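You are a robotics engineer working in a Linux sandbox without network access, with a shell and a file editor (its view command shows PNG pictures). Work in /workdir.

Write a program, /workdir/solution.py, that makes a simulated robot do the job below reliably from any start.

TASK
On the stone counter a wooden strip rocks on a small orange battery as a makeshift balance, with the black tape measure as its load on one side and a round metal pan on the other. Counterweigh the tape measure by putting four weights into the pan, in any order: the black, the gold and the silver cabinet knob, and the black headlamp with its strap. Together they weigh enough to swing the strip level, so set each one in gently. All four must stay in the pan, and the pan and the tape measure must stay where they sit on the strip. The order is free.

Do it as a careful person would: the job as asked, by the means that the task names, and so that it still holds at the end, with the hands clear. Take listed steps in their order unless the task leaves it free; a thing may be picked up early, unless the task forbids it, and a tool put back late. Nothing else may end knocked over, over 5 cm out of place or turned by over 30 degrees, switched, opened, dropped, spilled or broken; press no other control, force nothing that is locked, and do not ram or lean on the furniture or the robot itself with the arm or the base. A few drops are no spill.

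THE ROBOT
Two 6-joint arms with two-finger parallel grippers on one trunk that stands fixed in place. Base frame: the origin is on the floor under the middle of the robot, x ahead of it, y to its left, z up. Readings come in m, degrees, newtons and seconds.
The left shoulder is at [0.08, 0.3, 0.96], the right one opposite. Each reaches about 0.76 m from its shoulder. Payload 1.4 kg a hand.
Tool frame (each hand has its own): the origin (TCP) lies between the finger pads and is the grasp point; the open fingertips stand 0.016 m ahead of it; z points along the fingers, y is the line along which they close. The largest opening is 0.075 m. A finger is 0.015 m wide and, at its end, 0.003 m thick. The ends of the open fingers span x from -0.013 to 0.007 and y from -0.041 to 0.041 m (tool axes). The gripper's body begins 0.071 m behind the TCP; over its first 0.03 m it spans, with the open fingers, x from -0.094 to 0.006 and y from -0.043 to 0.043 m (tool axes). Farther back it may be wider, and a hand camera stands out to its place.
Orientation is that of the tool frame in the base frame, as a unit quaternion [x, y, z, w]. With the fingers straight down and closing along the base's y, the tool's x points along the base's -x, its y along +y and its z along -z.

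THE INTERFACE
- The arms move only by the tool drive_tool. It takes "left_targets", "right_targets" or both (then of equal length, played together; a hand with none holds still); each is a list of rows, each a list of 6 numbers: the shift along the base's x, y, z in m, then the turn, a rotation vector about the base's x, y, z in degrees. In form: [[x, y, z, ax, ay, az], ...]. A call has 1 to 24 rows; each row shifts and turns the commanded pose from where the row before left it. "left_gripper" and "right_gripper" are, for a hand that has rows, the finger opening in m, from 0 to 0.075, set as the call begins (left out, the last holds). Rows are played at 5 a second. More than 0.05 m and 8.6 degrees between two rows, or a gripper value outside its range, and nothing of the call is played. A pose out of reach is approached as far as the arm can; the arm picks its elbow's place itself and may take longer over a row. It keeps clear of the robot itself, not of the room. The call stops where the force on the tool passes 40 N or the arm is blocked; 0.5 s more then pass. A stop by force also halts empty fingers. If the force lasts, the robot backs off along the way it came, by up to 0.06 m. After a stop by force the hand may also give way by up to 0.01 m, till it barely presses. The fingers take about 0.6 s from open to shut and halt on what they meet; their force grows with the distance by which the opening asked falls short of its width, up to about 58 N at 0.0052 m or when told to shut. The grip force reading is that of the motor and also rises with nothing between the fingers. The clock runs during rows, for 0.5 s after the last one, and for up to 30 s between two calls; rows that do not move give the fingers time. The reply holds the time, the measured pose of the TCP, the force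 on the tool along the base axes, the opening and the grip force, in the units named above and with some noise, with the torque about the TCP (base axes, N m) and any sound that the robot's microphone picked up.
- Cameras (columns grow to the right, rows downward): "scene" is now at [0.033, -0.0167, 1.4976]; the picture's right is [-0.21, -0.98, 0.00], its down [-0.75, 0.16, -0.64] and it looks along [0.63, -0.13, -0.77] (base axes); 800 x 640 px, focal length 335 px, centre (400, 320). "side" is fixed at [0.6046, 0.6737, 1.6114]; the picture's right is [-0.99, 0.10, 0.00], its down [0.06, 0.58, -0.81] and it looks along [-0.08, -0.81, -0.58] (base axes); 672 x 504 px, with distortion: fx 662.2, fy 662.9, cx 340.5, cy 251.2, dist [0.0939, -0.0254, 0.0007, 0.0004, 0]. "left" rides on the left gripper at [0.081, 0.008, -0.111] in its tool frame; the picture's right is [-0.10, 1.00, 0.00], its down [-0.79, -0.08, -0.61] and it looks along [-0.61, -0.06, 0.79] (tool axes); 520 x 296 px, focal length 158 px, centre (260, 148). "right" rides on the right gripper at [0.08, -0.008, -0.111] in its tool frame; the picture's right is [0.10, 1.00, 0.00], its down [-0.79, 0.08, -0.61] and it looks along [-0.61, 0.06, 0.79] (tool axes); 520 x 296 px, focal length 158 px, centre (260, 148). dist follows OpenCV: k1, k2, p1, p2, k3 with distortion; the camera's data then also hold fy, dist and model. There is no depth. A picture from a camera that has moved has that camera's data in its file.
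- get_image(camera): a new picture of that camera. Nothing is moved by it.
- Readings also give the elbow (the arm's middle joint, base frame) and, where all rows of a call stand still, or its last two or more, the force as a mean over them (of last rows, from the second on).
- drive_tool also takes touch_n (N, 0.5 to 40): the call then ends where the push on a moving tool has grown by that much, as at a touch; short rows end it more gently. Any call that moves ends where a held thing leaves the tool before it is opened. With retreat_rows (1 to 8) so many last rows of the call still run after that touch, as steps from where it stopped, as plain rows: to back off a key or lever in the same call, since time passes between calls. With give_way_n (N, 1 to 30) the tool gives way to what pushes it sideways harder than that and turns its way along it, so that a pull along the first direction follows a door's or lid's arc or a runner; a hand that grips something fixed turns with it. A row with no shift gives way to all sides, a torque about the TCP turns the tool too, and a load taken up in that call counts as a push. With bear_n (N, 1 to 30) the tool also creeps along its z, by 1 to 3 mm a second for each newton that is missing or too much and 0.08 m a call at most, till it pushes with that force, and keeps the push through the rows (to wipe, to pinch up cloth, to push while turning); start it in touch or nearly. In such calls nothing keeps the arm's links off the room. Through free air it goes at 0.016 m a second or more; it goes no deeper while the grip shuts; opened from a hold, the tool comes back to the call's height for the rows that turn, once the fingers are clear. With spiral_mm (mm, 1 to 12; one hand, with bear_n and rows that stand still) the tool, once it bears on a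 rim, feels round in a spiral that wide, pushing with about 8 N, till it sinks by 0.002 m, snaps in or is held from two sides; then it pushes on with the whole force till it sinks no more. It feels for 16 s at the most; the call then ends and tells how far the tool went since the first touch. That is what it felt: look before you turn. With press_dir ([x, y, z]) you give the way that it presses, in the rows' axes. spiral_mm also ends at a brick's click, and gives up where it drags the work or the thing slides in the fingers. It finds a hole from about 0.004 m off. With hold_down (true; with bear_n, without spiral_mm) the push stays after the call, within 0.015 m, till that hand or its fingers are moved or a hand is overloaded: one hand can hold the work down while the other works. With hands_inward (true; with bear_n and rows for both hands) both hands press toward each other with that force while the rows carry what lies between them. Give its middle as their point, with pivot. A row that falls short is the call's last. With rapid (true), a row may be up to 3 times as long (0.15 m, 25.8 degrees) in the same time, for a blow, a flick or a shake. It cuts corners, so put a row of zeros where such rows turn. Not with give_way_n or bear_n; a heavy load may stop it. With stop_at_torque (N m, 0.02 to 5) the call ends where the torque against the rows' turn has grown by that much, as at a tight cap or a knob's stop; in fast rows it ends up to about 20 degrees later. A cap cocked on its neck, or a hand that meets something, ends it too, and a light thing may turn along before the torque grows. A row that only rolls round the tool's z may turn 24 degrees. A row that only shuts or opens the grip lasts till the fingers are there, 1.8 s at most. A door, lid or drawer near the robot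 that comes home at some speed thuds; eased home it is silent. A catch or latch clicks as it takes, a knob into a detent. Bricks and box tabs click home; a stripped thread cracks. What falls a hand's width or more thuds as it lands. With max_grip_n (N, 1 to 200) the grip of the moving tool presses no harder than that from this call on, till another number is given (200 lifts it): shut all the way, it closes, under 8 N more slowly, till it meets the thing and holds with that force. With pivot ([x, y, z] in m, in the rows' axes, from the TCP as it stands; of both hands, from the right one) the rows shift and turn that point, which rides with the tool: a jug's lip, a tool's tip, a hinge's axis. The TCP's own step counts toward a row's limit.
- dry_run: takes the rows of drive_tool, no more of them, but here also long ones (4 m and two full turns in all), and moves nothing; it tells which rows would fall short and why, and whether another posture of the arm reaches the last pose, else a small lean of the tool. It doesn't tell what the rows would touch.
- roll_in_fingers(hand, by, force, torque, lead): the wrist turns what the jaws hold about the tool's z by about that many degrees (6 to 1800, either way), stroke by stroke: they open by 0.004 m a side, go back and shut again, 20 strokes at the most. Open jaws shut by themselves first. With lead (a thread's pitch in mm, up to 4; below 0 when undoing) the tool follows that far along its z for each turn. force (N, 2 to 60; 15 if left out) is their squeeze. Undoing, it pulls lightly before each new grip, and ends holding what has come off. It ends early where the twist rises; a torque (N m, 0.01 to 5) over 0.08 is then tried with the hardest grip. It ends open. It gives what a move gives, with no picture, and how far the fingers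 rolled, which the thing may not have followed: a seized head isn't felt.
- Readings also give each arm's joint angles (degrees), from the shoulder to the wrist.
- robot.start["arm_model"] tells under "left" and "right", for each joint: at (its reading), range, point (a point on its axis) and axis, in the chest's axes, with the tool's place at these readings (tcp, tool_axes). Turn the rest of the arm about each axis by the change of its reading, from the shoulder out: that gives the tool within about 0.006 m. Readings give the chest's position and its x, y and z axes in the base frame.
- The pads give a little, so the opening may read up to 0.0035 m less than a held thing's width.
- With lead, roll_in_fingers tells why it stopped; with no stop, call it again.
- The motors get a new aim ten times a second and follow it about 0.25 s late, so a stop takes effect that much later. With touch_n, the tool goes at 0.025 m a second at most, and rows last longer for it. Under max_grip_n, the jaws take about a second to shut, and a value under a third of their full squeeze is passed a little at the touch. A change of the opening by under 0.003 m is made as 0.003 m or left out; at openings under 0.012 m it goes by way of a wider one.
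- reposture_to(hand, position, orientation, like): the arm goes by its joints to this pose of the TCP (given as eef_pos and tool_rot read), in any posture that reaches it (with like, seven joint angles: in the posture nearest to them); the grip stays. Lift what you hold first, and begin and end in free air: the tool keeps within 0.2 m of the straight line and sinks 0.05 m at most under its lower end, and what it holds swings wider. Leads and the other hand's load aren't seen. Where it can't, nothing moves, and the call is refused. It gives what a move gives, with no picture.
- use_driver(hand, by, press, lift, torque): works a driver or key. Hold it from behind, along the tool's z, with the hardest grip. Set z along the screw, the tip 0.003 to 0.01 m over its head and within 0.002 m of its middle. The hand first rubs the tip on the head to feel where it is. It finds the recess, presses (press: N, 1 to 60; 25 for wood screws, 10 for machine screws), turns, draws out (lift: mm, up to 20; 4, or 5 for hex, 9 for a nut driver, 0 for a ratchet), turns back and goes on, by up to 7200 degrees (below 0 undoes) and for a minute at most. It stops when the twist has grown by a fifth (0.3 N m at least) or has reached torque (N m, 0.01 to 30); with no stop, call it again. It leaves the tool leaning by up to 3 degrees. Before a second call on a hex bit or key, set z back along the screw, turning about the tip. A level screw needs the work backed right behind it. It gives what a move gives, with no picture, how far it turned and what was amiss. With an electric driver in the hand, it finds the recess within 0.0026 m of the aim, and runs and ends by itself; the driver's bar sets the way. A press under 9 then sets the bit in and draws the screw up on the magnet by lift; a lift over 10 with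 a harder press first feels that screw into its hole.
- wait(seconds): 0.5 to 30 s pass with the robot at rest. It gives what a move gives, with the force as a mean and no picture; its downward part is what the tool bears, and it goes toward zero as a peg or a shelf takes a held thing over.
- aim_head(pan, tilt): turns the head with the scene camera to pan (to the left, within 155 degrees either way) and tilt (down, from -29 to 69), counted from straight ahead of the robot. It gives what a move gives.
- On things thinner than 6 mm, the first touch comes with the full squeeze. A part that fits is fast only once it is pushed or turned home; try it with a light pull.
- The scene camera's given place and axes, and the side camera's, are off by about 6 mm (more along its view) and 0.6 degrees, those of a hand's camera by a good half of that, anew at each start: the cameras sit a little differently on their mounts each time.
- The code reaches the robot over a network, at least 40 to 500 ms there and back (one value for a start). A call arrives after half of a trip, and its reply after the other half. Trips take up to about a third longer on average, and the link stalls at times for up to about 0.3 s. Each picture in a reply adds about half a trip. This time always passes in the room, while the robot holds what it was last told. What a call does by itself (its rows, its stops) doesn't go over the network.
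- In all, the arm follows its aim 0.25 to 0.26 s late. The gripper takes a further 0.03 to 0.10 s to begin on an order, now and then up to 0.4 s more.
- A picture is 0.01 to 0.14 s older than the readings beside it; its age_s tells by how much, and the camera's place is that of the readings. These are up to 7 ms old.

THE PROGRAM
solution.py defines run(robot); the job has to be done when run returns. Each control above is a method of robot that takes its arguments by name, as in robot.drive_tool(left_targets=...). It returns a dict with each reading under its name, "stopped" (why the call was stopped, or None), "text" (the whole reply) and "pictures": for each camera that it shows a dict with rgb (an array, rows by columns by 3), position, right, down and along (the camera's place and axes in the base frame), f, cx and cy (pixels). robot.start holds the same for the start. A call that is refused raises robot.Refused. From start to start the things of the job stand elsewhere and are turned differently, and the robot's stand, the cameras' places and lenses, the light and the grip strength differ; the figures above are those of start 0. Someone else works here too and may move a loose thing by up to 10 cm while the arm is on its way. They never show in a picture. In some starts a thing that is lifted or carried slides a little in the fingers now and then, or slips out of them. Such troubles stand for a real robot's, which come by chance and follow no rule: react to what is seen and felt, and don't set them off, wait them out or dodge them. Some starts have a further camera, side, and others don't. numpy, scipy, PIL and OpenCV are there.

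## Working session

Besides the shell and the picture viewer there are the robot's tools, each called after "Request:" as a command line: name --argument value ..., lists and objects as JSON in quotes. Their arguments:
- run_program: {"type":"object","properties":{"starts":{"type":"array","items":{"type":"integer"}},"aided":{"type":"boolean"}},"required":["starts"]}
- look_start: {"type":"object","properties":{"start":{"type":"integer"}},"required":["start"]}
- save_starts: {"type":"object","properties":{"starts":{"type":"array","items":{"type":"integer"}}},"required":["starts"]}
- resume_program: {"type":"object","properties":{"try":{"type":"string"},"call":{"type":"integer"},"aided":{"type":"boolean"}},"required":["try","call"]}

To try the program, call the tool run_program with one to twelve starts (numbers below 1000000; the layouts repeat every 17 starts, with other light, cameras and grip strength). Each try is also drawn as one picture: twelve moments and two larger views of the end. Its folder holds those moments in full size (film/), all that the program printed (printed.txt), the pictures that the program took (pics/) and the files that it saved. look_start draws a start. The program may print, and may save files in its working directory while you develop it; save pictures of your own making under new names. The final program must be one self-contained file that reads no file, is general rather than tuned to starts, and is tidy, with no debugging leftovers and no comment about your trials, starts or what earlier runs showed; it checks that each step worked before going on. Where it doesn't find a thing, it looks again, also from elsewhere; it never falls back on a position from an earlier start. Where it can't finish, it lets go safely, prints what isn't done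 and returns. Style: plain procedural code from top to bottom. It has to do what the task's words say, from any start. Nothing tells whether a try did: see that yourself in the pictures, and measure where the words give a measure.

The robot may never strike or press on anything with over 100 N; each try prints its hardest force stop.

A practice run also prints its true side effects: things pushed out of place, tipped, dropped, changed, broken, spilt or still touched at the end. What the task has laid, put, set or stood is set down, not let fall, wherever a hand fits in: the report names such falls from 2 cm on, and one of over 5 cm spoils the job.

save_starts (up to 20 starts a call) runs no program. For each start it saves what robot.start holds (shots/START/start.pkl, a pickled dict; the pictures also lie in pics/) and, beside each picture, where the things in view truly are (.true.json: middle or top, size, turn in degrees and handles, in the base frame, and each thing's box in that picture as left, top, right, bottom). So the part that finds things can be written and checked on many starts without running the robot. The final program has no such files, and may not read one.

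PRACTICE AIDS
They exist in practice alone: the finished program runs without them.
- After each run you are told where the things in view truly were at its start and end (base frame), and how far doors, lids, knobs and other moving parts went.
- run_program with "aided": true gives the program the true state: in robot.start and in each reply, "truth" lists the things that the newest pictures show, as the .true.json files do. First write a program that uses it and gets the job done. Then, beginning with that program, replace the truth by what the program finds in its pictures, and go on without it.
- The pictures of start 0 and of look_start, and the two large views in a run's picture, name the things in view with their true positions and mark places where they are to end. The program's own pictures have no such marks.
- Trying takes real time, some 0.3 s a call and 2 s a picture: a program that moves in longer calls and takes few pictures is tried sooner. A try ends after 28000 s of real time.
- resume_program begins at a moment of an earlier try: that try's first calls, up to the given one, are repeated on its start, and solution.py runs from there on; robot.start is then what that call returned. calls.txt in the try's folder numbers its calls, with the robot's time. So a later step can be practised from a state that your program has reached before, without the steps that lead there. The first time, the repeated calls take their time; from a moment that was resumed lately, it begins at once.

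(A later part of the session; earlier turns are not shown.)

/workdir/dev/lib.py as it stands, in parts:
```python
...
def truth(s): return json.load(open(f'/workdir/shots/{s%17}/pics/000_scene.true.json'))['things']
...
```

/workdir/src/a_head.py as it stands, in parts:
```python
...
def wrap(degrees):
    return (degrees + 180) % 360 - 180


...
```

```bash
cd /workdir; ls; ls src dev; cat src/a_head.py src/b_vision.py
```

```text
__pycache__
dev
pics
runs
shots
solution.py
src
start0
v
dev:
arm.py
build.sh
c0.pkl
common.py
data.py
feet.pkl
fit.py
hooks.py
kin.py
lib.py
loc.py
mounts.pkl
ov.py
plot.py
rep.py
sv.py
t1.py
t10.py
t11.py
t12.py
t13.py
t14.py
t15.py
t16.py
t17.py
t2.py
t3.py
t4.py
t5.py
t6.py
t7.py
t8.py
t9.py
views.pkl
x1.py
x2.py

src:
a_head.py
b_vision.py
c_arm.py
d_scene.py
"""Counterweigh the tape measure: set the headlamp and three cabinet knobs into the pan.

The head camera's picture of the stone counter serves as a map.  A hand camera finds its own
place on that map by the stone's pattern, and things are measured by fitting their outlines to
the pictures.  Poses are 4 x 4 matrices in the map's frame, lengths are in m, angles in degrees.
"""
import cv2
import numpy as np
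from numpy.linalg import inv, norm
from scipy.spatial import ConvexHull
from scipy.spatial.transform import Rotation

TOP = 0.915                      # height of the counter
SIDE = {'left': 1, 'right': -1}

READINGS = {}                    # the robot's newest reply
HANDS = {}                       # per hand: camera mount, error of its readings, joint lag, load
SCENE = {}                       # map, counter's edge, balance, pan and weights


class Trouble(Exception):
    """A step did not work."""


# ---------------------------------------------------------------- geometry

def turn(degrees, axis='z'):
    return Rotation.from_euler(axis, degrees, degrees=True).as_matrix()


def frame(place=(0, 0, 0), axes=np.eye(3)):
    pose = np.eye(4)
    pose[:3, :3], pose[:3, 3] = axes, place
    return pose


def apply(pose, points):
    return np.asarray(points, float) @ pose[:3, :3].T + pose[:3, 3]


def nudge(pose, twist):
    return frame(pose[:3, 3] + twist[:3], Rotation.from_rotvec(twist[3:]).as_matrix() @ pose[:3, :3])


def gap(goal, pose):
    """The twist (shift, rotation vector in radians) that takes pose to goal."""
    return np.r_[goal[:3, 3] - pose[:3, 3], Rotation.from_matrix(goal[:3, :3] @ pose[:3, :3].T).as_rotvec()]


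def raised(pose, height):
    return frame((0, 0, height)) @ pose


def yaw_of(pose):
    return np.degrees(np.arctan2(-pose[0, 1], pose[1, 1]))


def wrap(degrees):
    return (degrees + 180) % 360 - 180


def grid(*axes):
    return np.stack(np.meshgrid(*axes, indexing='ij'), -1).reshape(-1, len(axes))


def lathe(*profile, at=(0, 0, 0), sides=24):
    a = np.arange(sides) * 2 * np.pi / sides
    return np.vstack([np.c_[r * np.cos(a), r * np.sin(a), 0 * a + z] for r, z in profile]) + at


def block(low, high, bevel=0.0):
    low, high, corners = np.array(low), np.array(high), grid(*[(-1, 1)] * 3)
    return np.vstack([(low + high) / 2 + corners * ((high - low) / 2 - bevel * (1 - e)) for e in np.eye(3)])


def shape(parts, rings=()):
    """A body made of convex parts; rings are further lines that show on it from above."""
    return dict(parts=parts, rings=list(rings), points=np.vstack(parts),
                planes=[np.unique(ConvexHull(p).equations.round(5), axis=0) for p in parts])


KNOB = shape([lathe((.0133, 0), (.0157, .003), (.0157, .007), (.006, .0127)),
              lathe((.006, .0117), (.006, .0214)), lathe((.006, .0214), (.0086, .026))])
COIL = np.array([-.013, .001, .0256])       # top of the headlamp's rolled strap; its lens faces +x
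HEADLAMP = shape([lathe((.030, -COIL[2]), (.030, 0), at=COIL),
                  block((.0173, -.021, 0), (.036, .021, .0347), .0028),
                  lathe((.011, .034), (.011, .041), sides=12)[:, ::-1] + (0, 0, .0173)],
                 [lathe((.0045, 0), at=(.027, .011, .036), sides=12)])
RIM = .0455
PAN = shape([lathe((.0505, 0), (.0575, RIM), sides=48)], [lathe((.0575, RIM), sides=48)])
ON_STRIP = frame((0, .181, .012))           # the pan's seat; the strip runs along its own y
STRIP = shape([block((-.025, -.25, 0), (.025, .25, .012)), block((-.04, -.197, .012), (.04, -.121, .052), .006)])
BALANCE = shape(STRIP['parts'] + [apply(ON_STRIP, PAN['points'])], [apply(ON_STRIP, PAN['rings'][0])])
TIPPED = 4.1                                # slope of the strip while the tape's end is down


def strip_pose(foot, slope):
    """The strip, rocked on the edge of the battery that stands at foot."""
    return foot @ frame((0, -.013, .017), turn(slope, 'x')) @ frame((0, .013, 0))


# One finger in the tool frame, with y counted outward from its pad, and the gripper's body.
FINGER_BACK = np.array([(5.5, 2.7, 12.6), (5.5, 7.2, -12.1), (5.8, 11.1, -22.3), (5.4, 22.4, -47.9)]) / 1e3
FINGER_FRONT = np.array([(-.6, 0, 14.5), (-5.5, 0, 14.8), (-18.7, 0, .4), (-27.5, .6, -10)]) / 1e3
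FINGER = np.vstack([FINGER_BACK, FINGER_FRONT, [(.0055, 0, .0126), (-.0055, .0027, .0148)],
                    grid((.006, -.07), (0, .024), (-.06, -.071))])
PALM = block((-.094, -.045, -.17), (.008, .045, -.071))


def fingers(width, points=FINGER):
    return [(points + (0, width / 2, 0)) * (1, side, 1) for side in (1, -1)]


# ---------------------------------------------------------------- pictures

def camera(picture):
    axes = Rotation.from_matrix(np.array([picture[k] for k in ('right', 'down', 'along')]).T).as_matrix()
    lens = np.array([[picture['f'], 0, picture['cx'] - .5], [0, picture['f'], picture['cy'] - .5], [0, 0, 1]])
    return dict(pose=frame(picture['position'], axes), lens=lens, rgb=picture['rgb'], edges={},
                hidden=np.zeros(picture['rgb'].shape[:2], bool))


def project(cam, points):
    q = (points - cam['pose'][:3, 3]) @ (cam['pose'][:3, :3] @ cam['lens'].T)
    return q[..., :2] / np.maximum(q[..., 2:], 1e-3)


def homography(cam):
    """From (x, y) on the counter to pixels."""
    return cam['lens'] @ inv(cam['pose'])[:3] @ np.array([[1, 0, 0], [0, 1, 0], [0, 0, TOP], [0, 0, 1]])


def cover(cam, solids, grow=2):
    """The pixels that convex solids take up."""
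    mask = np.zeros(cam['rgb'].shape[:2], np.uint8)
    for points in solids:
        points = points[apply(inv(cam['pose']), points)[:, 2] > .005]
        if len(points) > 2:
            cv2.fillConvexPoly(mask, cv2.convexHull(project(cam, points).clip(-3e3, 3e3).round().astype(np.int32)), 1)
    return cv2.dilate(mask, np.ones((2 * grow + 1,) * 2, np.uint8)) > 0


def sample(image, pixels, outside=0):
    return cv2.remap(image, pixels.astype(np.float32), None, cv2.INTER_LINEAR, borderValue=outside)


def warp(image, to_image, size, fine=3):
    scale = np.array([[1, 0, (1 - fine) / 2], [0, 1, (1 - fine) / 2], [0, 0, fine]]) / fine
    big = cv2.warpPerspective(image, to_image @ scale, (size[1] * fine, size[0] * fine),
                              flags=cv2.INTER_LINEAR | cv2.WARP_INVERSE_MAP, borderMode=cv2.BORDER_REPLICATE)
    return cv2.resize(big, size[::-1], interpolation=cv2.INTER_AREA)


def pattern(image, mask):
    """The stone's pattern within the mask, freed of light and shade."""
    mask = mask.astype(np.float32)

    def blur(values, sigma):
        return cv2.GaussianBlur(values * mask, (0, 0), sigma) / (cv2.GaussianBlur(mask, (0, 0), sigma) + 1e-4)
    detail = blur(image, .7) - blur(image, 6)
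    return detail / np.sqrt(blur(detail ** 2, 12) + 2e-4) * mask


def match_stone(cam, solids, reach):
    """Patches of the map found again in a hand picture: counter points, pixels, weight matrices."""
    head, size = SCENE['map'], cam['rgb'].shape[:2]
    grey, head_grey = (np.log(c['rgb'].mean(2, dtype=np.float32) + 12) for c in (cam, head))
    rays = grid(np.arange(size[0]), np.arange(size[1]), [1])[:, [1, 0, 2]] @ inv(homography(cam)).T
    spots = np.c_[rays[:, :2] / np.maximum(rays[:, 2:], 1e-6), np.full(len(rays), TOP)].reshape(*size, 3)
    x, y, _ = np.moveaxis(apply(inv(SCENE['foot']), spots), -1, 0)
    to_map = homography(head) @ inv(homography(cam))
    bare = (x > SCENE['edge'] + .008) & (x < .4) & (y > -.33) & (y < .7) & ~cam['hidden'] & ~cover(cam, solids)
    both = bare & (warp(SCENE['covered'], to_map, size, 1) < .1)
    expected = pattern(warp(head_grey, to_map, size), both)
    if reach > 10:
        seen, (w, h) = pattern(grey, ~cam['hidden']), (24, 12)
    else:
        seen, (w, h) = pattern(warp(warp(grey, inv(to_map), head_grey.shape, 2), to_map, size, 1), bare), (14, 8)
    seen = np.pad(seen, reach)
    found = []
    for v, u in grid(np.arange(h, size[0] - h, 6), np.arange(w, size[1] - w, 12)):
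        patch = np.s_[v - h:v + h + 1, u - w:u + w + 1]
        if not both[v, u] or both[patch].mean() < .6:
            continue
        s = cv2.matchTemplate(seen[v - h:v + h + 2 * reach + 1, u - w:u + w + 2 * reach + 1],
                              expected[patch], cv2.TM_CCOEFF_NORMED)
        _, peak, _, (i, j) = cv2.minMaxLoc(s)
        if peak < .45 or not (0 < i < 2 * reach and 0 < j < 2 * reach):
            continue
        s = s[j - 1:j + 2, i - 1:i + 2]
        skew = (s[0, 2] + s[2, 0] - s[0, 0] - s[2, 2]) / 4
        bend = np.array([[3 * peak - s[1].sum(), skew], [skew, 3 * peak - s[:, 1].sum()]])
        sharpness, axes = np.linalg.eigh(bend)
        if sharpness[0] > 1e-4:
            fine = np.linalg.solve(bend, [s[1, 2] - s[1, 0], s[2, 1] - s[0, 1]]).clip(-2, 2) / 2
            found.append((spots[v, u], fine + (u + i - reach, v + j - reach),
                          (axes * np.sqrt(np.minimum(sharpness / (1.05 - peak), .6))).T))
    return [np.array(column) for column in zip(*found)]


def locate(cam, solids, doubt):
    """A hand camera's pose on the map, and the number of patches that agree with it."""
    guess, twist, prior = cam['pose'], np.zeros(6), 1 / (doubt * np.repeat([1, 5], 3)) ** 2

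    def misfit(twist):
        return np.einsum('nij,nj->ni', weights, project(dict(cam, pose=nudge(guess, twist)), spots) - pixels)
    for reach in (22, 8, 4, 3):
        matches = match_stone(dict(cam, pose=nudge(guess, twist)), solids, reach)
        if not matches:
            return guess, 0
        spots, pixels, weights = matches
        for scale in np.repeat((12, 6, 3, 1.5, .8) if reach > 10 else (2, 1, .5, .5), 2):
            error = misfit(twist)
            rates = np.stack([misfit(twist + d) - error for d in np.eye(6) * 1e-5], -1) / 1e-5
            trust = 1 / (1 + (error ** 2).sum(1) / scale ** 2) ** 2
            twist = twist - np.linalg.solve(np.einsum('n,nia,nib->ab', trust, rates, rates) + np.diag(prior),
                                            np.einsum('n,nia,ni->a', trust, rates, error) + prior * twist)
    return nudge(guess, twist), (norm(misfit(twist), axis=1) < .6).sum()


def trace(cam, line, most=150):
    """Evenly spaced points along a polyline, and its normals in the picture."""
    steps = np.diff(project(cam, line), axis=0)
    lengths = norm(steps, axis=1) + 1e-9
    ends = np.r_[0, np.cumsum(lengths)]
    at = np.linspace(0, ends[-1], int(np.clip(ends[-1] / 2, 4, most)) + 2)[1:-1]
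    i = np.searchsorted(ends, at) - 1
    return (line[i] + (line[i + 1] - line[i]) * ((at - ends[i]) / lengths[i])[:, None],
            steps[i, ::-1] * (1, -1) / lengths[i, None])


def outline(cam, body, pose):
    """Points on the body's silhouette and rings, and their normals in the picture."""
    loops = []
    for part in body['parts']:
        part = apply(pose, part)
        loops.append(part[cv2.convexHull(project(cam, part).astype(np.float32), returnPoints=False).ravel()])
    hulls = [project(cam, loop).astype(np.float32) for loop in loops]
    traces = []
    for k, loop in enumerate(loops + [apply(pose, ring) for ring in body['rings']]):
        points, normals = trace(cam, np.vstack([loop, loop[:1]]))
        depth = np.array([[cv2.pointPolygonTest(hull, pixel, True) for hull in hulls]
                          for pixel in project(cam, points).tolist()])
        keep = (np.delete(depth, k, 1) < -.1).all(1) if k < len(loops) else depth.max(1) > 1
        traces.append((points[keep], normals[keep]))
    return [np.vstack(column) for column in zip(*traces)]


def edge_strength(cam, pixels, normals, blur):
    """Per pixel, from -1 to 1, how clearly the picture has an edge across the normal."""
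    if blur not in cam['edges']:
        image = cv2.resize(cam['rgb'].astype(np.float32), None, fx=2, fy=2, interpolation=cv2.INTER_CUBIC)
        image = cv2.GaussianBlur(image, (0, 0), 2 * blur)
        grey = image.mean(2, keepdims=True)
        image = np.dstack([grey, 1.2 * (image - grey)])
        du, dv = cv2.Sobel(image, -1, 1, 0) / 4, cv2.Sobel(image, -1, 0, 1) / 4
        gain = (blur + .7) / (cv2.GaussianBlur(grey, (0, 0), 12) / 2 + 40)
        cam['edges'][blur] = np.dstack([(a * b).sum(2) * gain ** 2 for a, b in ((du, du), (du, dv), (dv, dv))])
    uu, uv, vv = np.moveaxis(sample(cam['edges'][blur], pixels * 2 + .5), -1, 0)
    a, b = normals.T.astype(np.float32)
    across = (uu * a * a + 2 * uv * a * b + vv * b * b).clip(0)
    across, along = np.sqrt(across), np.sqrt((uu + vv - across).clip(0))
    return (across - along) / (across + along + .15)


def in_sight(cam, pixels):
    return sample(cam['hidden'].view(np.uint8), pixels, 1) == 0


def settle(views, pose, spread, blurs, pull):
    """Move a pose, within the spread of each twist component, till the views' lines lie on edges."""
    axes = np.diag(spread)[np.array(spread) > 0]
    lines = []
    for cam, points, normals in views:
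        pixels = project(cam, points)
        keep = in_sight(cam, pixels[None])[0]
        if keep.any():
            rates = [project(cam, points + .1 * (a[:3] + np.cross(a[3:], points - pose[:3, 3]))) - pixels for a in axes]
            lines.append((cam, pixels[keep], 10 * np.array(rates)[:, keep].reshape(len(axes), -1), normals[keep]))
    if not lines:
        return pose, 0.0
    random, mean, cov = np.random.default_rng(0), np.zeros(len(axes)), np.eye(len(axes))
    for blur in blurs:
        tries = np.vstack([mean, random.multivariate_normal(mean, cov, 600)])
        strength = np.hstack([edge_strength(cam, pixels + (tries @ rates).reshape(len(tries), -1, 2), normals, blur)
                              for cam, pixels, rates, normals in lines])
        score = strength.sum(1) / (strength.shape[1] + 8)
        order = np.argsort(pull * (tries ** 2).sum(1) - score)
        mean, best = tries[order[:10]].mean(0), tries[order[:24]]
        cov = 1.6 * (best - mean).T @ (best - mean) / len(best) + 1e-5 * np.eye(len(axes))
    return nudge(pose, mean @ axes), score[order[0]]


def fit(cams, body, pose, spread):
    """The pose nearby at which the body's outline suits the pictures best, and its score."""
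    spread = np.array(spread, float)
    pose, _ = settle([(c, *outline(c, body, pose)) for c in cams], pose, spread, (2, 2, 1, 1, .5, .5, .5), .004)
    return settle([(c, *outline(c, body, pose)) for c in cams], pose, .3 * spread, (1, .5, .5, .5, .5), .001)


def scan(cams, body, poses, cell, pitch, blur):
    """Slide the body over a square round each pose; the best (score, pose) of each, best first."""
    steps = np.arange(pitch - cell, cell, 2 * pitch) / 2
    shifts, found = grid(steps, steps, [0]), []
    for pose in poses:
        total, count = np.zeros(len(shifts)), 20
        for cam in cams:
            points, normals = outline(cam, body, pose)
            if len(points):
                pixels = project(cam, points + shifts[:, None])
                keep = in_sight(cam, pixels)
                total, count = total + (edge_strength(cam, pixels, normals, blur) * keep).sum(1), count + keep.sum(1)
        score = total / count
        found.append((score.max(), frame(shifts[score.argmax()]) @ pose))
    return sorted(found, key=lambda f: -f[0])
```

```bash
cd /workdir; cat src/c_arm.py src/d_scene.py
```

```text
# ---------------------------------------------------------------- arms

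PLAY = np.array([.2, .85, .58, .55, .25, .2])       # how far each joint trails its command


def tool(place, heading, tilt):
    """A hand pose: the fingers close level and lean from straight down toward the heading."""
    return frame(place, turn(heading) @ turn(180 - tilt, 'y'))


def tilt_of(pose):
    return np.degrees(np.arccos(-pose[2, 2]))


def bearing(hand, place):
    """The heading from the arm's first axis to a place."""
    return np.degrees(np.arctan2(place[1] - .3 * SIDE[hand], place[0] - .06))


def reading(hand):
    return frame(READINGS[hand + '_eef_pos'], Rotation.from_quat(READINGS[hand + '_tool_rot']).as_matrix())


def where(hand):
    return reading(hand) @ HANDS[hand]['error']


def width(hand):
    return READINGS[hand + '_gripper_width']


def joints(hand, pose):
    """Base turn, upper arm's dip, elbow's bend and the wrist's three angles for a pose as read."""
    x, _, z, place = pose[:3].T
    arm = place - .044 * x - .1662 * z - (.06, .3 * SIDE[hand], .96)
    yaw = np.arctan2(arm[1], arm[0])
    out, across = np.array([[np.cos(yaw), np.sin(yaw), 0], [-np.sin(yaw), np.cos(yaw), 0]])
    pitch = np.arctan2(-z[2], z @ out)
    arm = arm - (.074 * np.cos(pitch) + .02) * out + (0, 0, .074 * np.sin(pitch))
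    normal = -np.sin(pitch) * out - (0, 0, np.cos(pitch))
    upper, lower = .264, .2522
    bend = np.arccos(np.clip((arm @ arm - upper ** 2 - lower ** 2) / (2 * upper * lower), -1, 1))
    rise = np.arctan2(arm[2], arm @ out) + np.arctan2(lower * np.sin(bend), upper + lower * np.cos(bend))
    return np.degrees([yaw, -rise, bend, pitch + rise - bend, np.arcsin(z @ across),
                       np.arctan2(z @ np.cross(normal, x), x @ normal)])


def reachable(hand, pose, bend=20):
    angles = joints(hand, pose @ inv(HANDS[hand]['error']))
    return angles[2] > bend and -68 < angles[3] < 96 and abs(angles[4]) < 68 and abs(angles[5]) < 108


def drive(robot, hand, rows, **options):
    for first in range(0, len(rows), 24):
        READINGS.update(robot.drive_tool(**{hand + '_targets': rows[first:first + 24]}, **options))
        if READINGS['stopped']:
            HANDS[hand]['lag'] = np.zeros(6)
            raise Trouble(f"the {hand} hand was stopped: {READINGS['stopped']}")


def move(robot, hand, goal, pace=.03):
    """One straight move that also takes up the play of the joints that reverse."""
    state, now = HANDS[hand], reading(hand)
    goal = goal @ inv(state['error'])
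    end = joints(hand, goal)
    way = end - joints(hand, now)
    slack = np.clip(PLAY * np.sign(way) - state['lag'], -10 * abs(way), 10 * abs(way))
    rates = np.array([joints(hand, nudge(goal, d)) - end for d in np.eye(6) * 1e-4]).T / 1e-4
    extra = np.linalg.lstsq(rates, slack, rcond=None)[0]
    aim = gap(nudge(goal, extra.clip(-.05, .05)), now) * np.repeat([1, 180 / np.pi], 3)
    count = int(max(norm(aim[:3]) / pace, norm(aim[3:]) / 6)) + 1
    drive(robot, hand, [(aim / count).tolist()] * count)
    moved = joints(hand, reading(hand)) - end + way
    state['lag'] = np.where(abs(moved) > .35 * PLAY, np.sign(moved) * PLAY,
                            np.clip(state['lag'] + way + slack - moved, -PLAY, PLAY))


def swung(hand, pose, height):
    """The pose that the shoulder joint alone makes of a pose, to bring the hand to that height."""
    error = HANDS[hand]['error']
    base = frame((.06, .3 * SIDE[hand], .96), turn(joints(hand, pose @ inv(error))[0])) @ frame((.02, 0, 0))
    out, _, up = apply(inv(base), pose[:3, 3])
    angle = np.arctan2(up, out) - np.arcsin((height - .96) / np.hypot(out, up))
    return base @ frame(axes=turn(np.degrees(angle), 'y')) @ inv(base) @ pose


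def align(robot, hand, goal, height, within=.0012):
    """Bring the hand to where a dip of the shoulder from about that height ends at the goal."""
    for _ in range(8):
        now = where(hand)
        miss = gap(goal, swung(hand, now, goal[2, 3]))
        if norm(miss[:2]) < within and norm(miss[3:]) < .03:
            return
        move(robot, hand, swung(hand, goal, np.clip(now[2, 3], height - .003, height + .003)), .01)


def dip(robot, hand, height):
    """Lower the hand by the shoulder alone, in shrinking steps, so that no joint reverses."""
    for _ in range(12):
        rest = where(hand)[2, 3] - height
        if rest < .0012:
            return
        move(robot, hand, swung(hand, where(hand), height + max(0, .45 * rest - .002)), .008)
    raise Trouble(f'the {hand} hand does not come down')


def rise(robot, hand, height):
    if height > where(hand)[2, 3]:
        move(robot, hand, swung(hand, where(hand), height), .012)


def set_fingers(robot, hand, opening):
    drive(robot, hand, [[0.0] * 6] * 3, **{hand + '_gripper': float(np.clip(opening, 0, .075))}, max_grip_n=25)


# ---------------------------------------------------------------- looking

def solids_of(body, pose):
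    return [apply(pose, part) for part in body['parts']]


def standing(but=None):
    """(body, pose) of everything known on the counter."""
    return ([(STRIP, SCENE['strip']), (PAN, SCENE['pan'])]
            + [(w['body'], w['pose']) for w in SCENE['weights'] if w['state'] != 'held' and w is not but])


def snap(robot, name):
    return camera(robot.get_image(camera=name)['pictures'][name])


def calibrate(hand, cams):
    """Find where the camera truly sits on the hand from the open fingers' edges."""
    mount = HANDS[hand]['mount']
    cams = [dict(cam, pose=mount) for cam in cams]
    lines = fingers(width(hand), FINGER_BACK) + fingers(width(hand), FINGER_FRONT)
    seen, score = settle([(cam, *trace(cam, line)) for cam in cams for line in lines], mount,
                         (.003, .002, .004, .005, .005, .005), (2, 2, 1, 1) + (.5,) * 6, .002)
    if score > .3:
        HANDS[hand]['mount'] = mount @ inv(seen) @ mount


def look(robot, hand, doubt=.005):
    """Take a hand picture, and renew the error of that hand's readings from the stone's pattern."""
    state, cam = HANDS[hand], snap(robot, hand)
    cam['pose'] = where(hand) @ state['mount']
    cam['fingers'] = cover(dict(cam, pose=state['mount']), fingers(width(hand)) + [PALM])
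    cam['hidden'] = cam['fingers'].copy()
    if state['load']:
        cam['hidden'] |= cover(dict(cam, pose=state['mount']), solids_of(state['load']['body'], state['hold']))
    pose, cam['agree'] = locate(cam, [s for thing in standing() for s in solids_of(*thing)], doubt)
    if cam['agree'] >= 25:
        cam['pose'], state['error'] = pose, inv(reading(hand)) @ pose @ inv(state['mount'])
    return cam


def distance(points, body, pose):
    """A lower bound on the distance from the points to a body; below zero inside it."""
    local = apply(inv(pose), points)
    rough = norm(local, axis=1).min() - norm(body['points'], axis=1).max()
    if rough > .04:
        return rough
    return min((local @ planes[:, :3].T + planes[:, 3]).max(1).min() for planes in body['planes'])


def map_counter(robot):
    """Find the balance and the counter's front edge with the head camera."""
    for pan, tilt in ((0, 32), (-15, 42), (15, 42)):
        READINGS.update(robot.aim_head(pan=pan, tilt=tilt))
        head = snap(robot, 'scene')
        places = grid(np.arange(.5, .9, .12), np.arange(-.3, .31, .12), np.arange(-15, 16, 5))
        found = scan([head], BALANCE, [strip_pose(frame((x, y, TOP), turn(a)), TIPPED) for x, y, a in places],
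                     .12, .005, 1.5)
        strip, score = fit([head], BALANCE, found[0][1], (.006, .004, .008, 0, 0, .03))
        foot = strip @ inv(strip_pose(np.eye(4), TIPPED))
        head['pose'], foot = (raised(pose, TOP - foot[2, 3]) for pose in (head['pose'], foot))
        offsets = np.arange(-.08, -.35, -.002)
        points, normals = trace(head, apply(foot, [(0, -.3, -.03), (0, .5, -.03)]))
        line = edge_strength(head, project(head, points + offsets[:, None, None] * foot[:3, 0]), normals, 1).mean(1)
        if score > .28 and line.max() > .2:
            first = np.argmax(line > .75 * line.max())
            strip = strip_pose(foot, TIPPED)
            SCENE.update(map=head, foot=foot, strip=strip, pan=strip @ ON_STRIP, weights=[],
                         edge=offsets[first + line[first:first + 5].argmax()],
                         covered=cover(head, solids_of(BALANCE, strip), 1).astype(np.float32))
            return
    raise Trouble('the balance was not found')


def search(cams, body, others, count):
    """The best places on the counter for a body, clear of the others: (score, pose), best first."""
    cell, pitch, blur, yaws = (.07, .005, 1.5, np.arange(0, 360, 20)) if body is HEADLAMP else (.03, .0025, 1, [0])
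    places = grid(np.arange(SCENE['edge'] + .01 + cell / 2, .12, cell), np.arange(-.33, .42, cell), yaws)
    core, found = np.array([(0, 0, .004), (0, 0, .02)]), []
    for _, pose in scan(cams, body, [SCENE['foot'] @ frame((x, y, 0), turn(a)) for x, y, a in places], cell, pitch, blur):
        if all(distance(apply(pose, core), *thing) > .012 for thing in others):
            found.append(fit(cams, body, pose, (.003, .003, 0, 0, 0, .15 * (body is HEADLAMP)))[::-1])
            if len(found) == 6 + 3 * count:
                break
    best = []
    for score, pose in sorted(found, key=lambda f: -f[0]):
        if all(norm(gap(pose, other)[:2]) > .028 for _, other in best):
            best.append((score, pose))
    return best[:count]


def park(robot, hand):
    move(robot, hand, tool((.29, .48 * SIDE[hand], .99), 38 * SIDE[hand], 10) @ HANDS[hand]['error'], .045)


def survey(robot):
    """Map the counter, calibrate both hands and find the four weights."""
    for hand in SIDE:
        start = camera(robot.start['pictures'][hand])
        HANDS[hand] = dict(mount=inv(reading(hand)) @ start['pose'], error=np.eye(4), lag=np.zeros(6), load=None)
        move(robot, hand, tool(reading(hand)[:3, 3] * (1, 1, 0) + (-.03, 0, .97), 0, 0))
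        park(robot, hand)
    map_counter(robot)
    cams = [SCENE['map']]
    for hand, along, heading in (('right', -.15, 10), ('left', .17, -22)):
        move(robot, hand, tool(apply(SCENE['foot'], (-.2, along, .15)), heading, 35), .045)
        calibrate(hand, [camera(robot.start['pictures'][hand]), snap(robot, hand)])
        cams.append(look(robot, hand, .012))
        if hand == 'right':
            park(robot, hand)
    for name, body, count in (('headlamp', HEADLAMP, 1), ('knob', KNOB, 3)):
        for score, pose in search(cams, body, standing(), count):
            SCENE['weights'].append(dict(name=name, body=body, pose=pose, state='counter'))
    SCENE['covered'] = cover(SCENE['map'], [s for thing in standing() for s in solids_of(*thing)], 1).astype(np.float32)
```

```bash
cd /workdir; cat dev/x1.py; cat dev/hooks.py; cat dev/lib.py; cat dev/build.sh; cat dev/rep.py; cat dev/sv.py
```

```text
def side(robot):
    if 'side' in robot.start['pictures']: robot.get_image(camera='side')
def backed(pose,d): return pose@frame((0,0,-d))
def see_pan(cam):
    best=None
    for slope in (TIPPED,0):
        S=strip_pose(SCENE['foot'],slope);P,s=fit([cam],PAN,S@ON_STRIP,(.004,.003,.002,0,0,0))
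        if best is None or s>best[0]: best=(s,S,P)
    SCENE['strip'],SCENE['pan']=best[1:]
def see_hold(cam,hand):
    st=HANDS[hand];c=dict(cam,pose=st['mount'],hidden=cam['fingers'])
    st['hold'],s=fit([c],st['load']['body'],st['hold'],(.003,.001,.003,.03,.08,.03))
def least_tilt(p,h):
    return next(t for t in range(20,85) if reachable('left',tool(p,h,t)))
def pick(robot,w,offset,heading,tilt,opening):
    hand='left';st=HANDS[hand];lamp=w['body'] is HEADLAMP
    def G():
        h=yaw_of(w['pose']) if lamp else heading
        return tool(w['pose'][:3,3]+turn(h)@offset,h,tilt)
    set_fingers(robot,hand,opening)
    move(robot,hand,raised(backed(G(),.04),.07))
    for back,up in ((.04,.025),(.02,.008)):
        move(robot,hand,raised(backed(G(),back),up),.015)
        c=look(robot,hand);w['pose'],s=fit([c],w['body'],w['pose'],(.005,.005,0,0,0,.1*lamp))
    creep(robot,hand,G());side(robot)
    c=look(robot,hand);fit([c],w['body'],w['pose'],(.003,.003,.002,0,0,.1*lamp))
    set_fingers(robot,hand,0);note('width',width(hand),READINGS['left_grip_force']);side(robot)
    st['load']=w;w['state']='held';st['hold']=inv(where(hand))@w['pose']
    move(robot,hand,raised(where(hand),.05),.015);see_hold(look(robot,hand),hand);side(robot)
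def put(robot,w,seat,heading,tilt):
    hand='left';st=HANDS[hand]
    def G():
        T=tool((0,0,0),heading,tilt);T[:3,3]=apply(SCENE['pan'],seat)-T[:3,:3]@st['hold'][:3,3];return T
    def over(back):
        T=frame(turn(heading)@[-back,0,.06-seat[2]+.008*(seat[2]>.01)])@G()
        return tool(T[:3,3],heading,max(tilt,least_tilt(T[:3,3],heading)))
    move(robot,hand,raised(over(.12),-.02));c=look(robot,hand);see_pan(c)
    move(robot,hand,over(.1))
    move(robot,hand,over(0),.015);c=look(robot,hand);see_pan(c);see_hold(c,hand);side(robot)
    creep(robot,hand,raised(G(),.025),.003,True);c=look(robot,hand);see_pan(c);side(robot)
    creep(robot,hand,raised(G(),.004),.002,True);c=look(robot,hand);see_pan(c);see_hold(c,hand);side(robot)
    w['pose']=where(hand)@st['hold'];note('release',inv(SCENE['pan'])@w['pose'])
    set_fingers(robot,hand,width(hand)+.011);w['state']='pan';st['load']=None;look(robot,hand);side(robot)
    creep(robot,hand,over(0),.008,True)
    move(robot,hand,raised(over(.05),.03));c=look(robot,hand);see_pan(c);side(robot);snap(robot,'scene')
    move(robot,hand,over(.12))
def run(robot):
    READINGS.update(robot.start);survey(robot)
    L=SCENE['weights'][0];P=SCENE['pan'][:3,3];h=bearing('left',P)
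    tilt=least_tilt(P+turn(h)@[.02,0,.04],h);note('tilt',tilt)
    pick(robot,L,np.array([.021,0,.03]),None,tilt,.068)
    put(robot,L,np.array([0,0,.002]),h,tilt)
    K=sorted(SCENE['weights'][1:],key=lambda w:-w['pose'][1,3])
    for w,a in zip(K[:2],(62,-62)):
        hk=bearing('left',w['pose'][:3,3]);t=max(50,least_tilt(w['pose'][:3,3]+[0,0,.08],hk))
        pick(robot,w,np.array([-.0045,0,.027]),hk,t,.04)
        seat=turn(h)@(COIL+turn(a)@[.021,0,.002])
        put(robot,w,seat,h,max(t,least_tilt(P+turn(h)@[0,0,.06],h)))


# ---- development hooks
import pickle as _pickle
_LOG=[]
def note(*a): _LOG.append(('note',READINGS.get('t'),a))
def _strip(c): return {k:(np.packbits(v) if k in('hidden','fingers') else v) for k,v in c.items() if k!='edges'}
_CAMS={}
def _cid(c):
    if id(c['rgb']) not in _CAMS: _CAMS[id(c['rgb'])]=c['rgb']
    return id(c['rgb'])
def _slim(c): return dict({k:v for k,v in _strip(c).items() if k!='rgb'},rgb=_cid(c))
def _name(b): return [k for k,v in globals().items() if v is b][0]
_fit,_look,_move,_snap=fit,look,move,snap
def fit(cams,body,pose,spread):
    import sys
    T,s=_fit(cams,body,pose,spread);f=sys._getframe(1).f_code.co_name
    if f!='search': _LOG.append(('fit',READINGS['t'],f,[_slim(c) for c in cams],_name(body),pose,T,s))
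    return T,s
def look(robot,hand,*a,**k):
    e=where(hand);c=_look(robot,hand,*a,**k)
    _LOG.append(('look',READINGS['t'],hand,_slim(c),gap(where(hand),e),where(hand),width(hand),reading(hand)));return c
def move(robot,hand,goal,*a,**k):
    _move(robot,hand,goal,*a,**k);_LOG.append(('move',READINGS['t'],hand,goal,where(hand),READINGS[hand+'_ft_force'],width(hand)))
class _Robot:
    def __init__(s,r): s._r=r;s.start=r.start
    def __getattr__(s,n):
        def call(**k):
            r=getattr(s._r,n)(**k)
            if r.get('truth') and n=='get_image': _LOG.append(('truth',READINGS.get('t'),k['camera'],r['truth']))
            if r.get('stopped') or 'sound' in r['text'] or 'heard' in r['text']: _LOG.append(('text',r.get('t'),r['stopped'],r['text']))
            return r
        return call
_run=run
def run(robot):
    try: _run(_Robot(robot))
    finally: _pickle.dump(dict(log=_LOG,rgb=_CAMS,scene={k:v for k,v in SCENE.items() if k in('foot','edge','pan','strip')},mount={h:HANDS[h]['mount'] for h in HANDS}),open('log.pkl','wb'))
import glob,json,pickle,sys,time
for f in sorted(glob.glob('/workdir/src/[a-y]_*.py')): exec(compile(open(f).read(),f,'exec'))
np.set_printoptions(linewidth=200,suppress=True,precision=4)
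def truth(s): return json.load(open(f'/workdir/shots/{s%17}/pics/000_scene.true.json'))['things']
def true_of(s,name): return [t for t in truth(s) if name in t['name']]
def show(c,X,size=300,pad=12,col=(0,255,0),gam=.6,flip=None,r=14):
    uv=project(c,X);lo=uv.min(0)-pad;hi=uv.max(0)+pad;m=(hi-lo).max();lo=(lo+hi)/2-m/2;k=size/m
    im=cv2.warpAffine(np.ascontiguousarray(c['rgb'][:,:,::-1]),np.array([[k,0,-lo[0]*k],[0,k,-lo[1]*k]],float),(size,size),flags=cv2.INTER_CUBIC)
    im=(255*(im/255.)**gam).astype(np.uint8)
    for u,ok in zip((uv-lo)*k,in_sight(c,uv[None])[0]): cv2.circle(im,tuple((u*16).astype(int)),r,col if ok else (0,0,255),-1,cv2.LINE_AA,4)
    return np.ascontiguousarray(im[::-1,::-1]) if (c['rgb'].shape[0]<400 if flip is None else flip) else im
def sheet(ims,cols,path='/workdir/v/a.png'):
    ims=list(ims)
    while len(ims)%cols: ims.append(0*ims[0])
    cv2.imwrite(path,np.vstack([np.hstack(ims[i:i+cols]) for i in range(0,len(ims),cols)]))
def label(im,t): cv2.putText(im,str(t),(3,14),0,.45,(0,255,255),1,cv2.LINE_AA);return im
#!/bin/bash
cd /workdir; cat src/[a-y]_*.py "$@" > solution.py; python3 -m py_compile solution.py && wc -l solution.py
exec(open('/workdir/dev/lib.py').read())
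def load(run):
    d=sorted(glob.glob(f'/workdir/runs/{run}*/log.pkl'))[-1];D=pickle.load(open(d,'rb'));D['dir']=d[:-8];return D
def cam_of(D,c):
    rgb=D['rgb'][c['rgb']];un=lambda v:np.unpackbits(v)[:rgb.shape[0]*rgb.shape[1]].reshape(rgb.shape[:2]).astype(bool)
    return dict(c,rgb=rgb,edges={},**{k:un(c[k]) for k in('hidden','fingers') if k in c})
U=np.array([1e3]*3+[57.3]*3)
def v(x,n=1): return '['+' '.join(f'{a:.{n}f}' for a in x)+']'
def report(D,t0=0,t1=1e9,kinds='look fit note text truth'):
    last={}
    for e in D['log']:
        if e[0]=='truth':
            for t in e[3]:
                key=t['name'] if 'knob' not in t['name'] else None
                if key in('drain pan','headlamp','tape measure','marked trim strip','nine volt battery'):
                    now=np.r_[np.array(t['centre'])*1e3,t['yaw'],t['tilt']]
                    if key in last and abs(now-last[key]).max()>1.5 and t0<=e[1]<=t1 and 'truth' in kinds and key in kinds+'drain pan tape measure marked trim strip nine volt battery': print(f'{e[1]:.0f} TRUE',key,v(now,0))
                    if key not in last or abs(now-last[key]).max()>1.5: last[key]=now
        if e[0] not in kinds or not t0<=(e[1] or 0)<=t1: continue
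        if e[0]=='look': print(f'{e[1]:.0f} look',e[2][0],e[3]['agree'],v(e[4]*U),'at',v(e[5][:3,3]*1e3,0),f'h{yaw_of(e[5]):.0f} t{tilt_of(e[5]):.0f} w{e[6]*1e3:.1f}')
        if e[0]=='fit': print(f'{e[1]:.0f}   fit',e[2],e[4],f'{e[7]:.2f}',v(gap(e[6],e[5])*U))
        if e[0]=='move': print(f'{e[1]:.0f}     move',e[2][0],v(e[4][:3,3]*1e3,0),v(gap(e[4],e[3])[:3]*1e3),e[5])
        if e[0]=='note': print(f'{e[1]:.0f} NOTE',*[v(gap(a,np.eye(4))*U) if getattr(a,'shape',0)==(4,4) else a for a in e[2]])
        if e[0]=='text': print(e[1],'TEXT',e[2],[l for l in e[3].split('\n') if 'sound' in l or 'heard' in l])
def fits(D,t0,t1,cols=6,size=230,only=None):
    ims=[]
    for e in D['log']:
        if e[0]=='fit' and t0<=e[1]<=t1 and (only is None or only in e[2]+e[4]):
            c=cam_of(D,e[3][-1]);ims.append(label(show(c,outline(c,globals()[e[4]],e[6])[0],size,r=10),f'{e[1]:.0f} {e[2]} {e[7]:.2f}'))
    sheet(ims,cols)
if __name__=='__main__':
    a=sys.argv;D=load(a[1]);t0,t1=(float(a[2]),float(a[3])) if len(a)>3 else (0,1e9)
    if len(a)>4 and a[4]=='pic': fits(D,t0,t1,only=a[5] if len(a)>5 else None)
    else: report(D,t0,t1,*a[4:5])
import sys,glob,json,cv2,numpy as np,ov
d=sorted(glob.glob(f'/workdir/runs/{sys.argv[1]}*'))[-1];tgt=[float(x) for x in sys.argv[2].split(',')];half=float(sys.argv[3]);ims=[]
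for n in sys.argv[4:]:
    f=glob.glob(f'{d}/pics/{int(n):03d}_*.png')[0];im=cv2.imread(f)
    j=f[:-4]+'.json';c=json.load(open(j)) if glob.glob(j) else None
    uv=ov.proj(c,np.array([tgt]))[0];k=170/(half*c['f']/np.linalg.norm(np.array(c['position'])-tgt))
    im=cv2.warpAffine(im,np.array([[k,0,170-uv[0]*k],[0,k,170-uv[1]*k]]),(340,340),flags=cv2.INTER_CUBIC);im=(255*(im/255.)**.65).astype(np.uint8)
    if 'left' in f or 'right' in f: im=np.ascontiguousarray(im[::-1,::-1])
    cv2.putText(im,n,(3,14),0,.5,(0,255,255));ims.append(im)
while len(ims)%4: ims.append(0*ims[0])
cv2.imwrite('/workdir/v/a.png',np.vstack([np.hstack(ims[i:i+4]) for i in range(0,len(ims),4)]))
```

```bash
cd /workdir; cat > dev/t18.py <<'E'
exec(open('/workdir/dev/lib.py').read())
for s in range(17):
    T=truth(s);out=[]
    for t in T:
        n=t['name']
        if any(k in n for k in('knob','headlamp','pan','tape','battery')):
            c=t['centre'];out.append(f"{n.split()[-1][:4]}({c[0]:.3f},{c[1]:.3f}"+(f",{wrap(t['yaw']-90):.0f})" if 'lamp' in n else ')'))
    print(s,' '.join(out))
print([t['name'] for t in truth(0)])
print(truth(0)[0])
E
python3 dev/t18.py; cat dev/x2.py; ls runs
```

```text
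0 knob(0.583,-0.084) pan(0.710,0.100) knob(0.599,-0.151) knob(0.610,-0.317) head(0.588,0.037,22) meas(0.710,-0.240) batt(0.710,-0.080)
1 knob(0.554,-0.011) pan(0.660,0.150) knob(0.551,-0.161) knob(0.529,-0.237) head(0.557,0.060,-180) meas(0.660,-0.190) batt(0.660,-0.030)
2 knob(0.541,0.031) pan(0.660,0.200) knob(0.557,-0.032) knob(0.582,-0.136) head(0.554,0.128,-87) meas(0.660,-0.140) batt(0.660,0.020)
3 knob(0.480,-0.076) pan(0.610,0.150) knob(0.551,-0.110) knob(0.506,-0.186) head(0.513,0.033,91) meas(0.610,-0.190) batt(0.610,-0.030)
4 knob(0.531,-0.039) pan(0.610,0.150) knob(0.519,-0.146) knob(0.541,-0.215) head(0.507,0.060,-180) meas(0.610,-0.190) batt(0.610,-0.030)
5 knob(0.583,-0.075) pan(0.660,0.150) knob(0.542,-0.134) knob(0.568,-0.265) head(0.540,0.086,-170) meas(0.660,-0.190) batt(0.660,-0.030)
6 knob(0.525,-0.059) pan(0.660,0.150) knob(0.586,-0.080) knob(0.565,-0.274) head(0.586,0.030,-85) meas(0.660,-0.190) batt(0.660,-0.030)
7 knob(0.556,-0.008) pan(0.660,0.150) knob(0.514,-0.123) knob(0.550,-0.180) head(0.557,0.060,-180) meas(0.660,-0.190) batt(0.660,-0.030)
8 knob(0.570,-0.031) pan(0.660,0.150) knob(0.549,-0.165) knob(0.567,-0.305) head(0.575,0.040,-8) meas(0.660,-0.190) batt(0.660,-0.030)
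9 knob(0.572,-0.110) pan(0.660,0.100) knob(0.574,-0.180) knob(0.554,-0.356) head(0.574,-0.015,-105) meas(0.660,-0.240) batt(0.660,-0.080)
10 knob(0.521,0.011) pan(0.660,0.200) knob(0.537,-0.084) knob(0.591,-0.193) head(0.534,0.128,-73) meas(0.660,-0.140) batt(0.660,0.020)
11 knob(0.590,-0.097) pan(0.660,0.100) knob(0.581,-0.174) knob(0.585,-0.354) head(0.538,0.031,-127) meas(0.660,-0.240) batt(0.660,-0.080)
12 knob(0.634,-0.125) pan(0.710,0.100) knob(0.634,-0.189) knob(0.599,-0.309) head(0.618,0.002,-173) meas(0.710,-0.240) batt(0.710,-0.080)
13 knob(0.598,-0.085) pan(0.660,0.100) knob(0.525,-0.191) knob(0.592,-0.280) head(0.542,-0.003,178) meas(0.660,-0.240) batt(0.660,-0.080)
14 knob(0.500,-0.036) pan(0.610,0.150) knob(0.552,-0.103) knob(0.547,-0.182) head(0.501,0.092,-84) meas(0.610,-0.190) batt(0.610,-0.030)
15 knob(0.572,-0.070) pan(0.660,0.150) knob(0.529,-0.145) knob(0.593,-0.204) head(0.561,0.008,176) meas(0.660,-0.190) batt(0.660,-0.030)
16 knob(0.647,-0.146) pan(0.710,0.100) knob(0.582,-0.212) knob(0.625,-0.324) head(0.612,-0.058,-96) meas(0.710,-0.240) batt(0.710,-0.080)
['cabinet knob', 'drain pan', 'cabinet knob', 'cabinet knob', 'headlamp', 'tape measure', 'nine volt battery', 'cap nut', 'marked trim strip']
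{'name': 'cabinet knob', 'centre': [0.583, -0.084, 0.928], 'size': [0.032, 0.032, 0.026], 'yaw': 121.0, 'tilt': 0, 'foot_top_z': [0.915, 0.941], 'box': [374, 290, 387, 305]}
import pickle
def run(robot):
    READINGS.update(robot.start);h='left';LOG=[];HANDS[h]=dict(error=np.eye(4),lag=np.zeros(6))
    global move
    m=move;P0=PLAY.copy()
    def move(robot,hand,goal,*a):
        q=joints(h,where(h));l=HANDS[h]['lag'].copy()
        m(robot,hand,goal,*a);LOG.append((tag,var,ip,gap(where(h),goal),gap(where(h),G),l,joints(h,goal)-q,joints(h,where(h))-q,PLAY.copy()))
    try:
        tag='x';var=ip=0;G=np.eye(4);move(robot,h,tool(reading(h)[:3,3]*[1,1,0]+[-.03,0,.97],0,0))
        for ip,(P,bend) in enumerate((([0.6,0.3,0.99],35),([0.68,0.3,1.0],22),([0.75,0.3,1.0],22))):
            G=next(T for T in (tool(P,0,t) for t in range(20,80)) if reachable(h,T,bend))
            for var,f in enumerate(([1]*6,[.6,.85,.7,.7,.6,.6])):
              PLAY[:]=P0*f
              for k in range(4):
                tag='x';move(robot,h,swung(h,frame((-.06,.02*k-.03,0))@G,1.06));move(robot,h,swung(h,G,1.05))
                tag='align';align(robot,h,G,1.05)
                tag='dip';dip(robot,h,P[2])
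                tag='rise';rise(robot,h,1.05)
    finally: pickle.dump(LOG,open('log.pkl','wb'))
002_start0
003_start17
003_start18
003_start19
003_start20
003_start21
003_start22
003_start23
003_start24
003_start25
003_start26
003_start27
003_start28
004_start3
005_start21
005_start39
006_start34
007_start8
008_start34
009_start34
010_start34
010_start39
```

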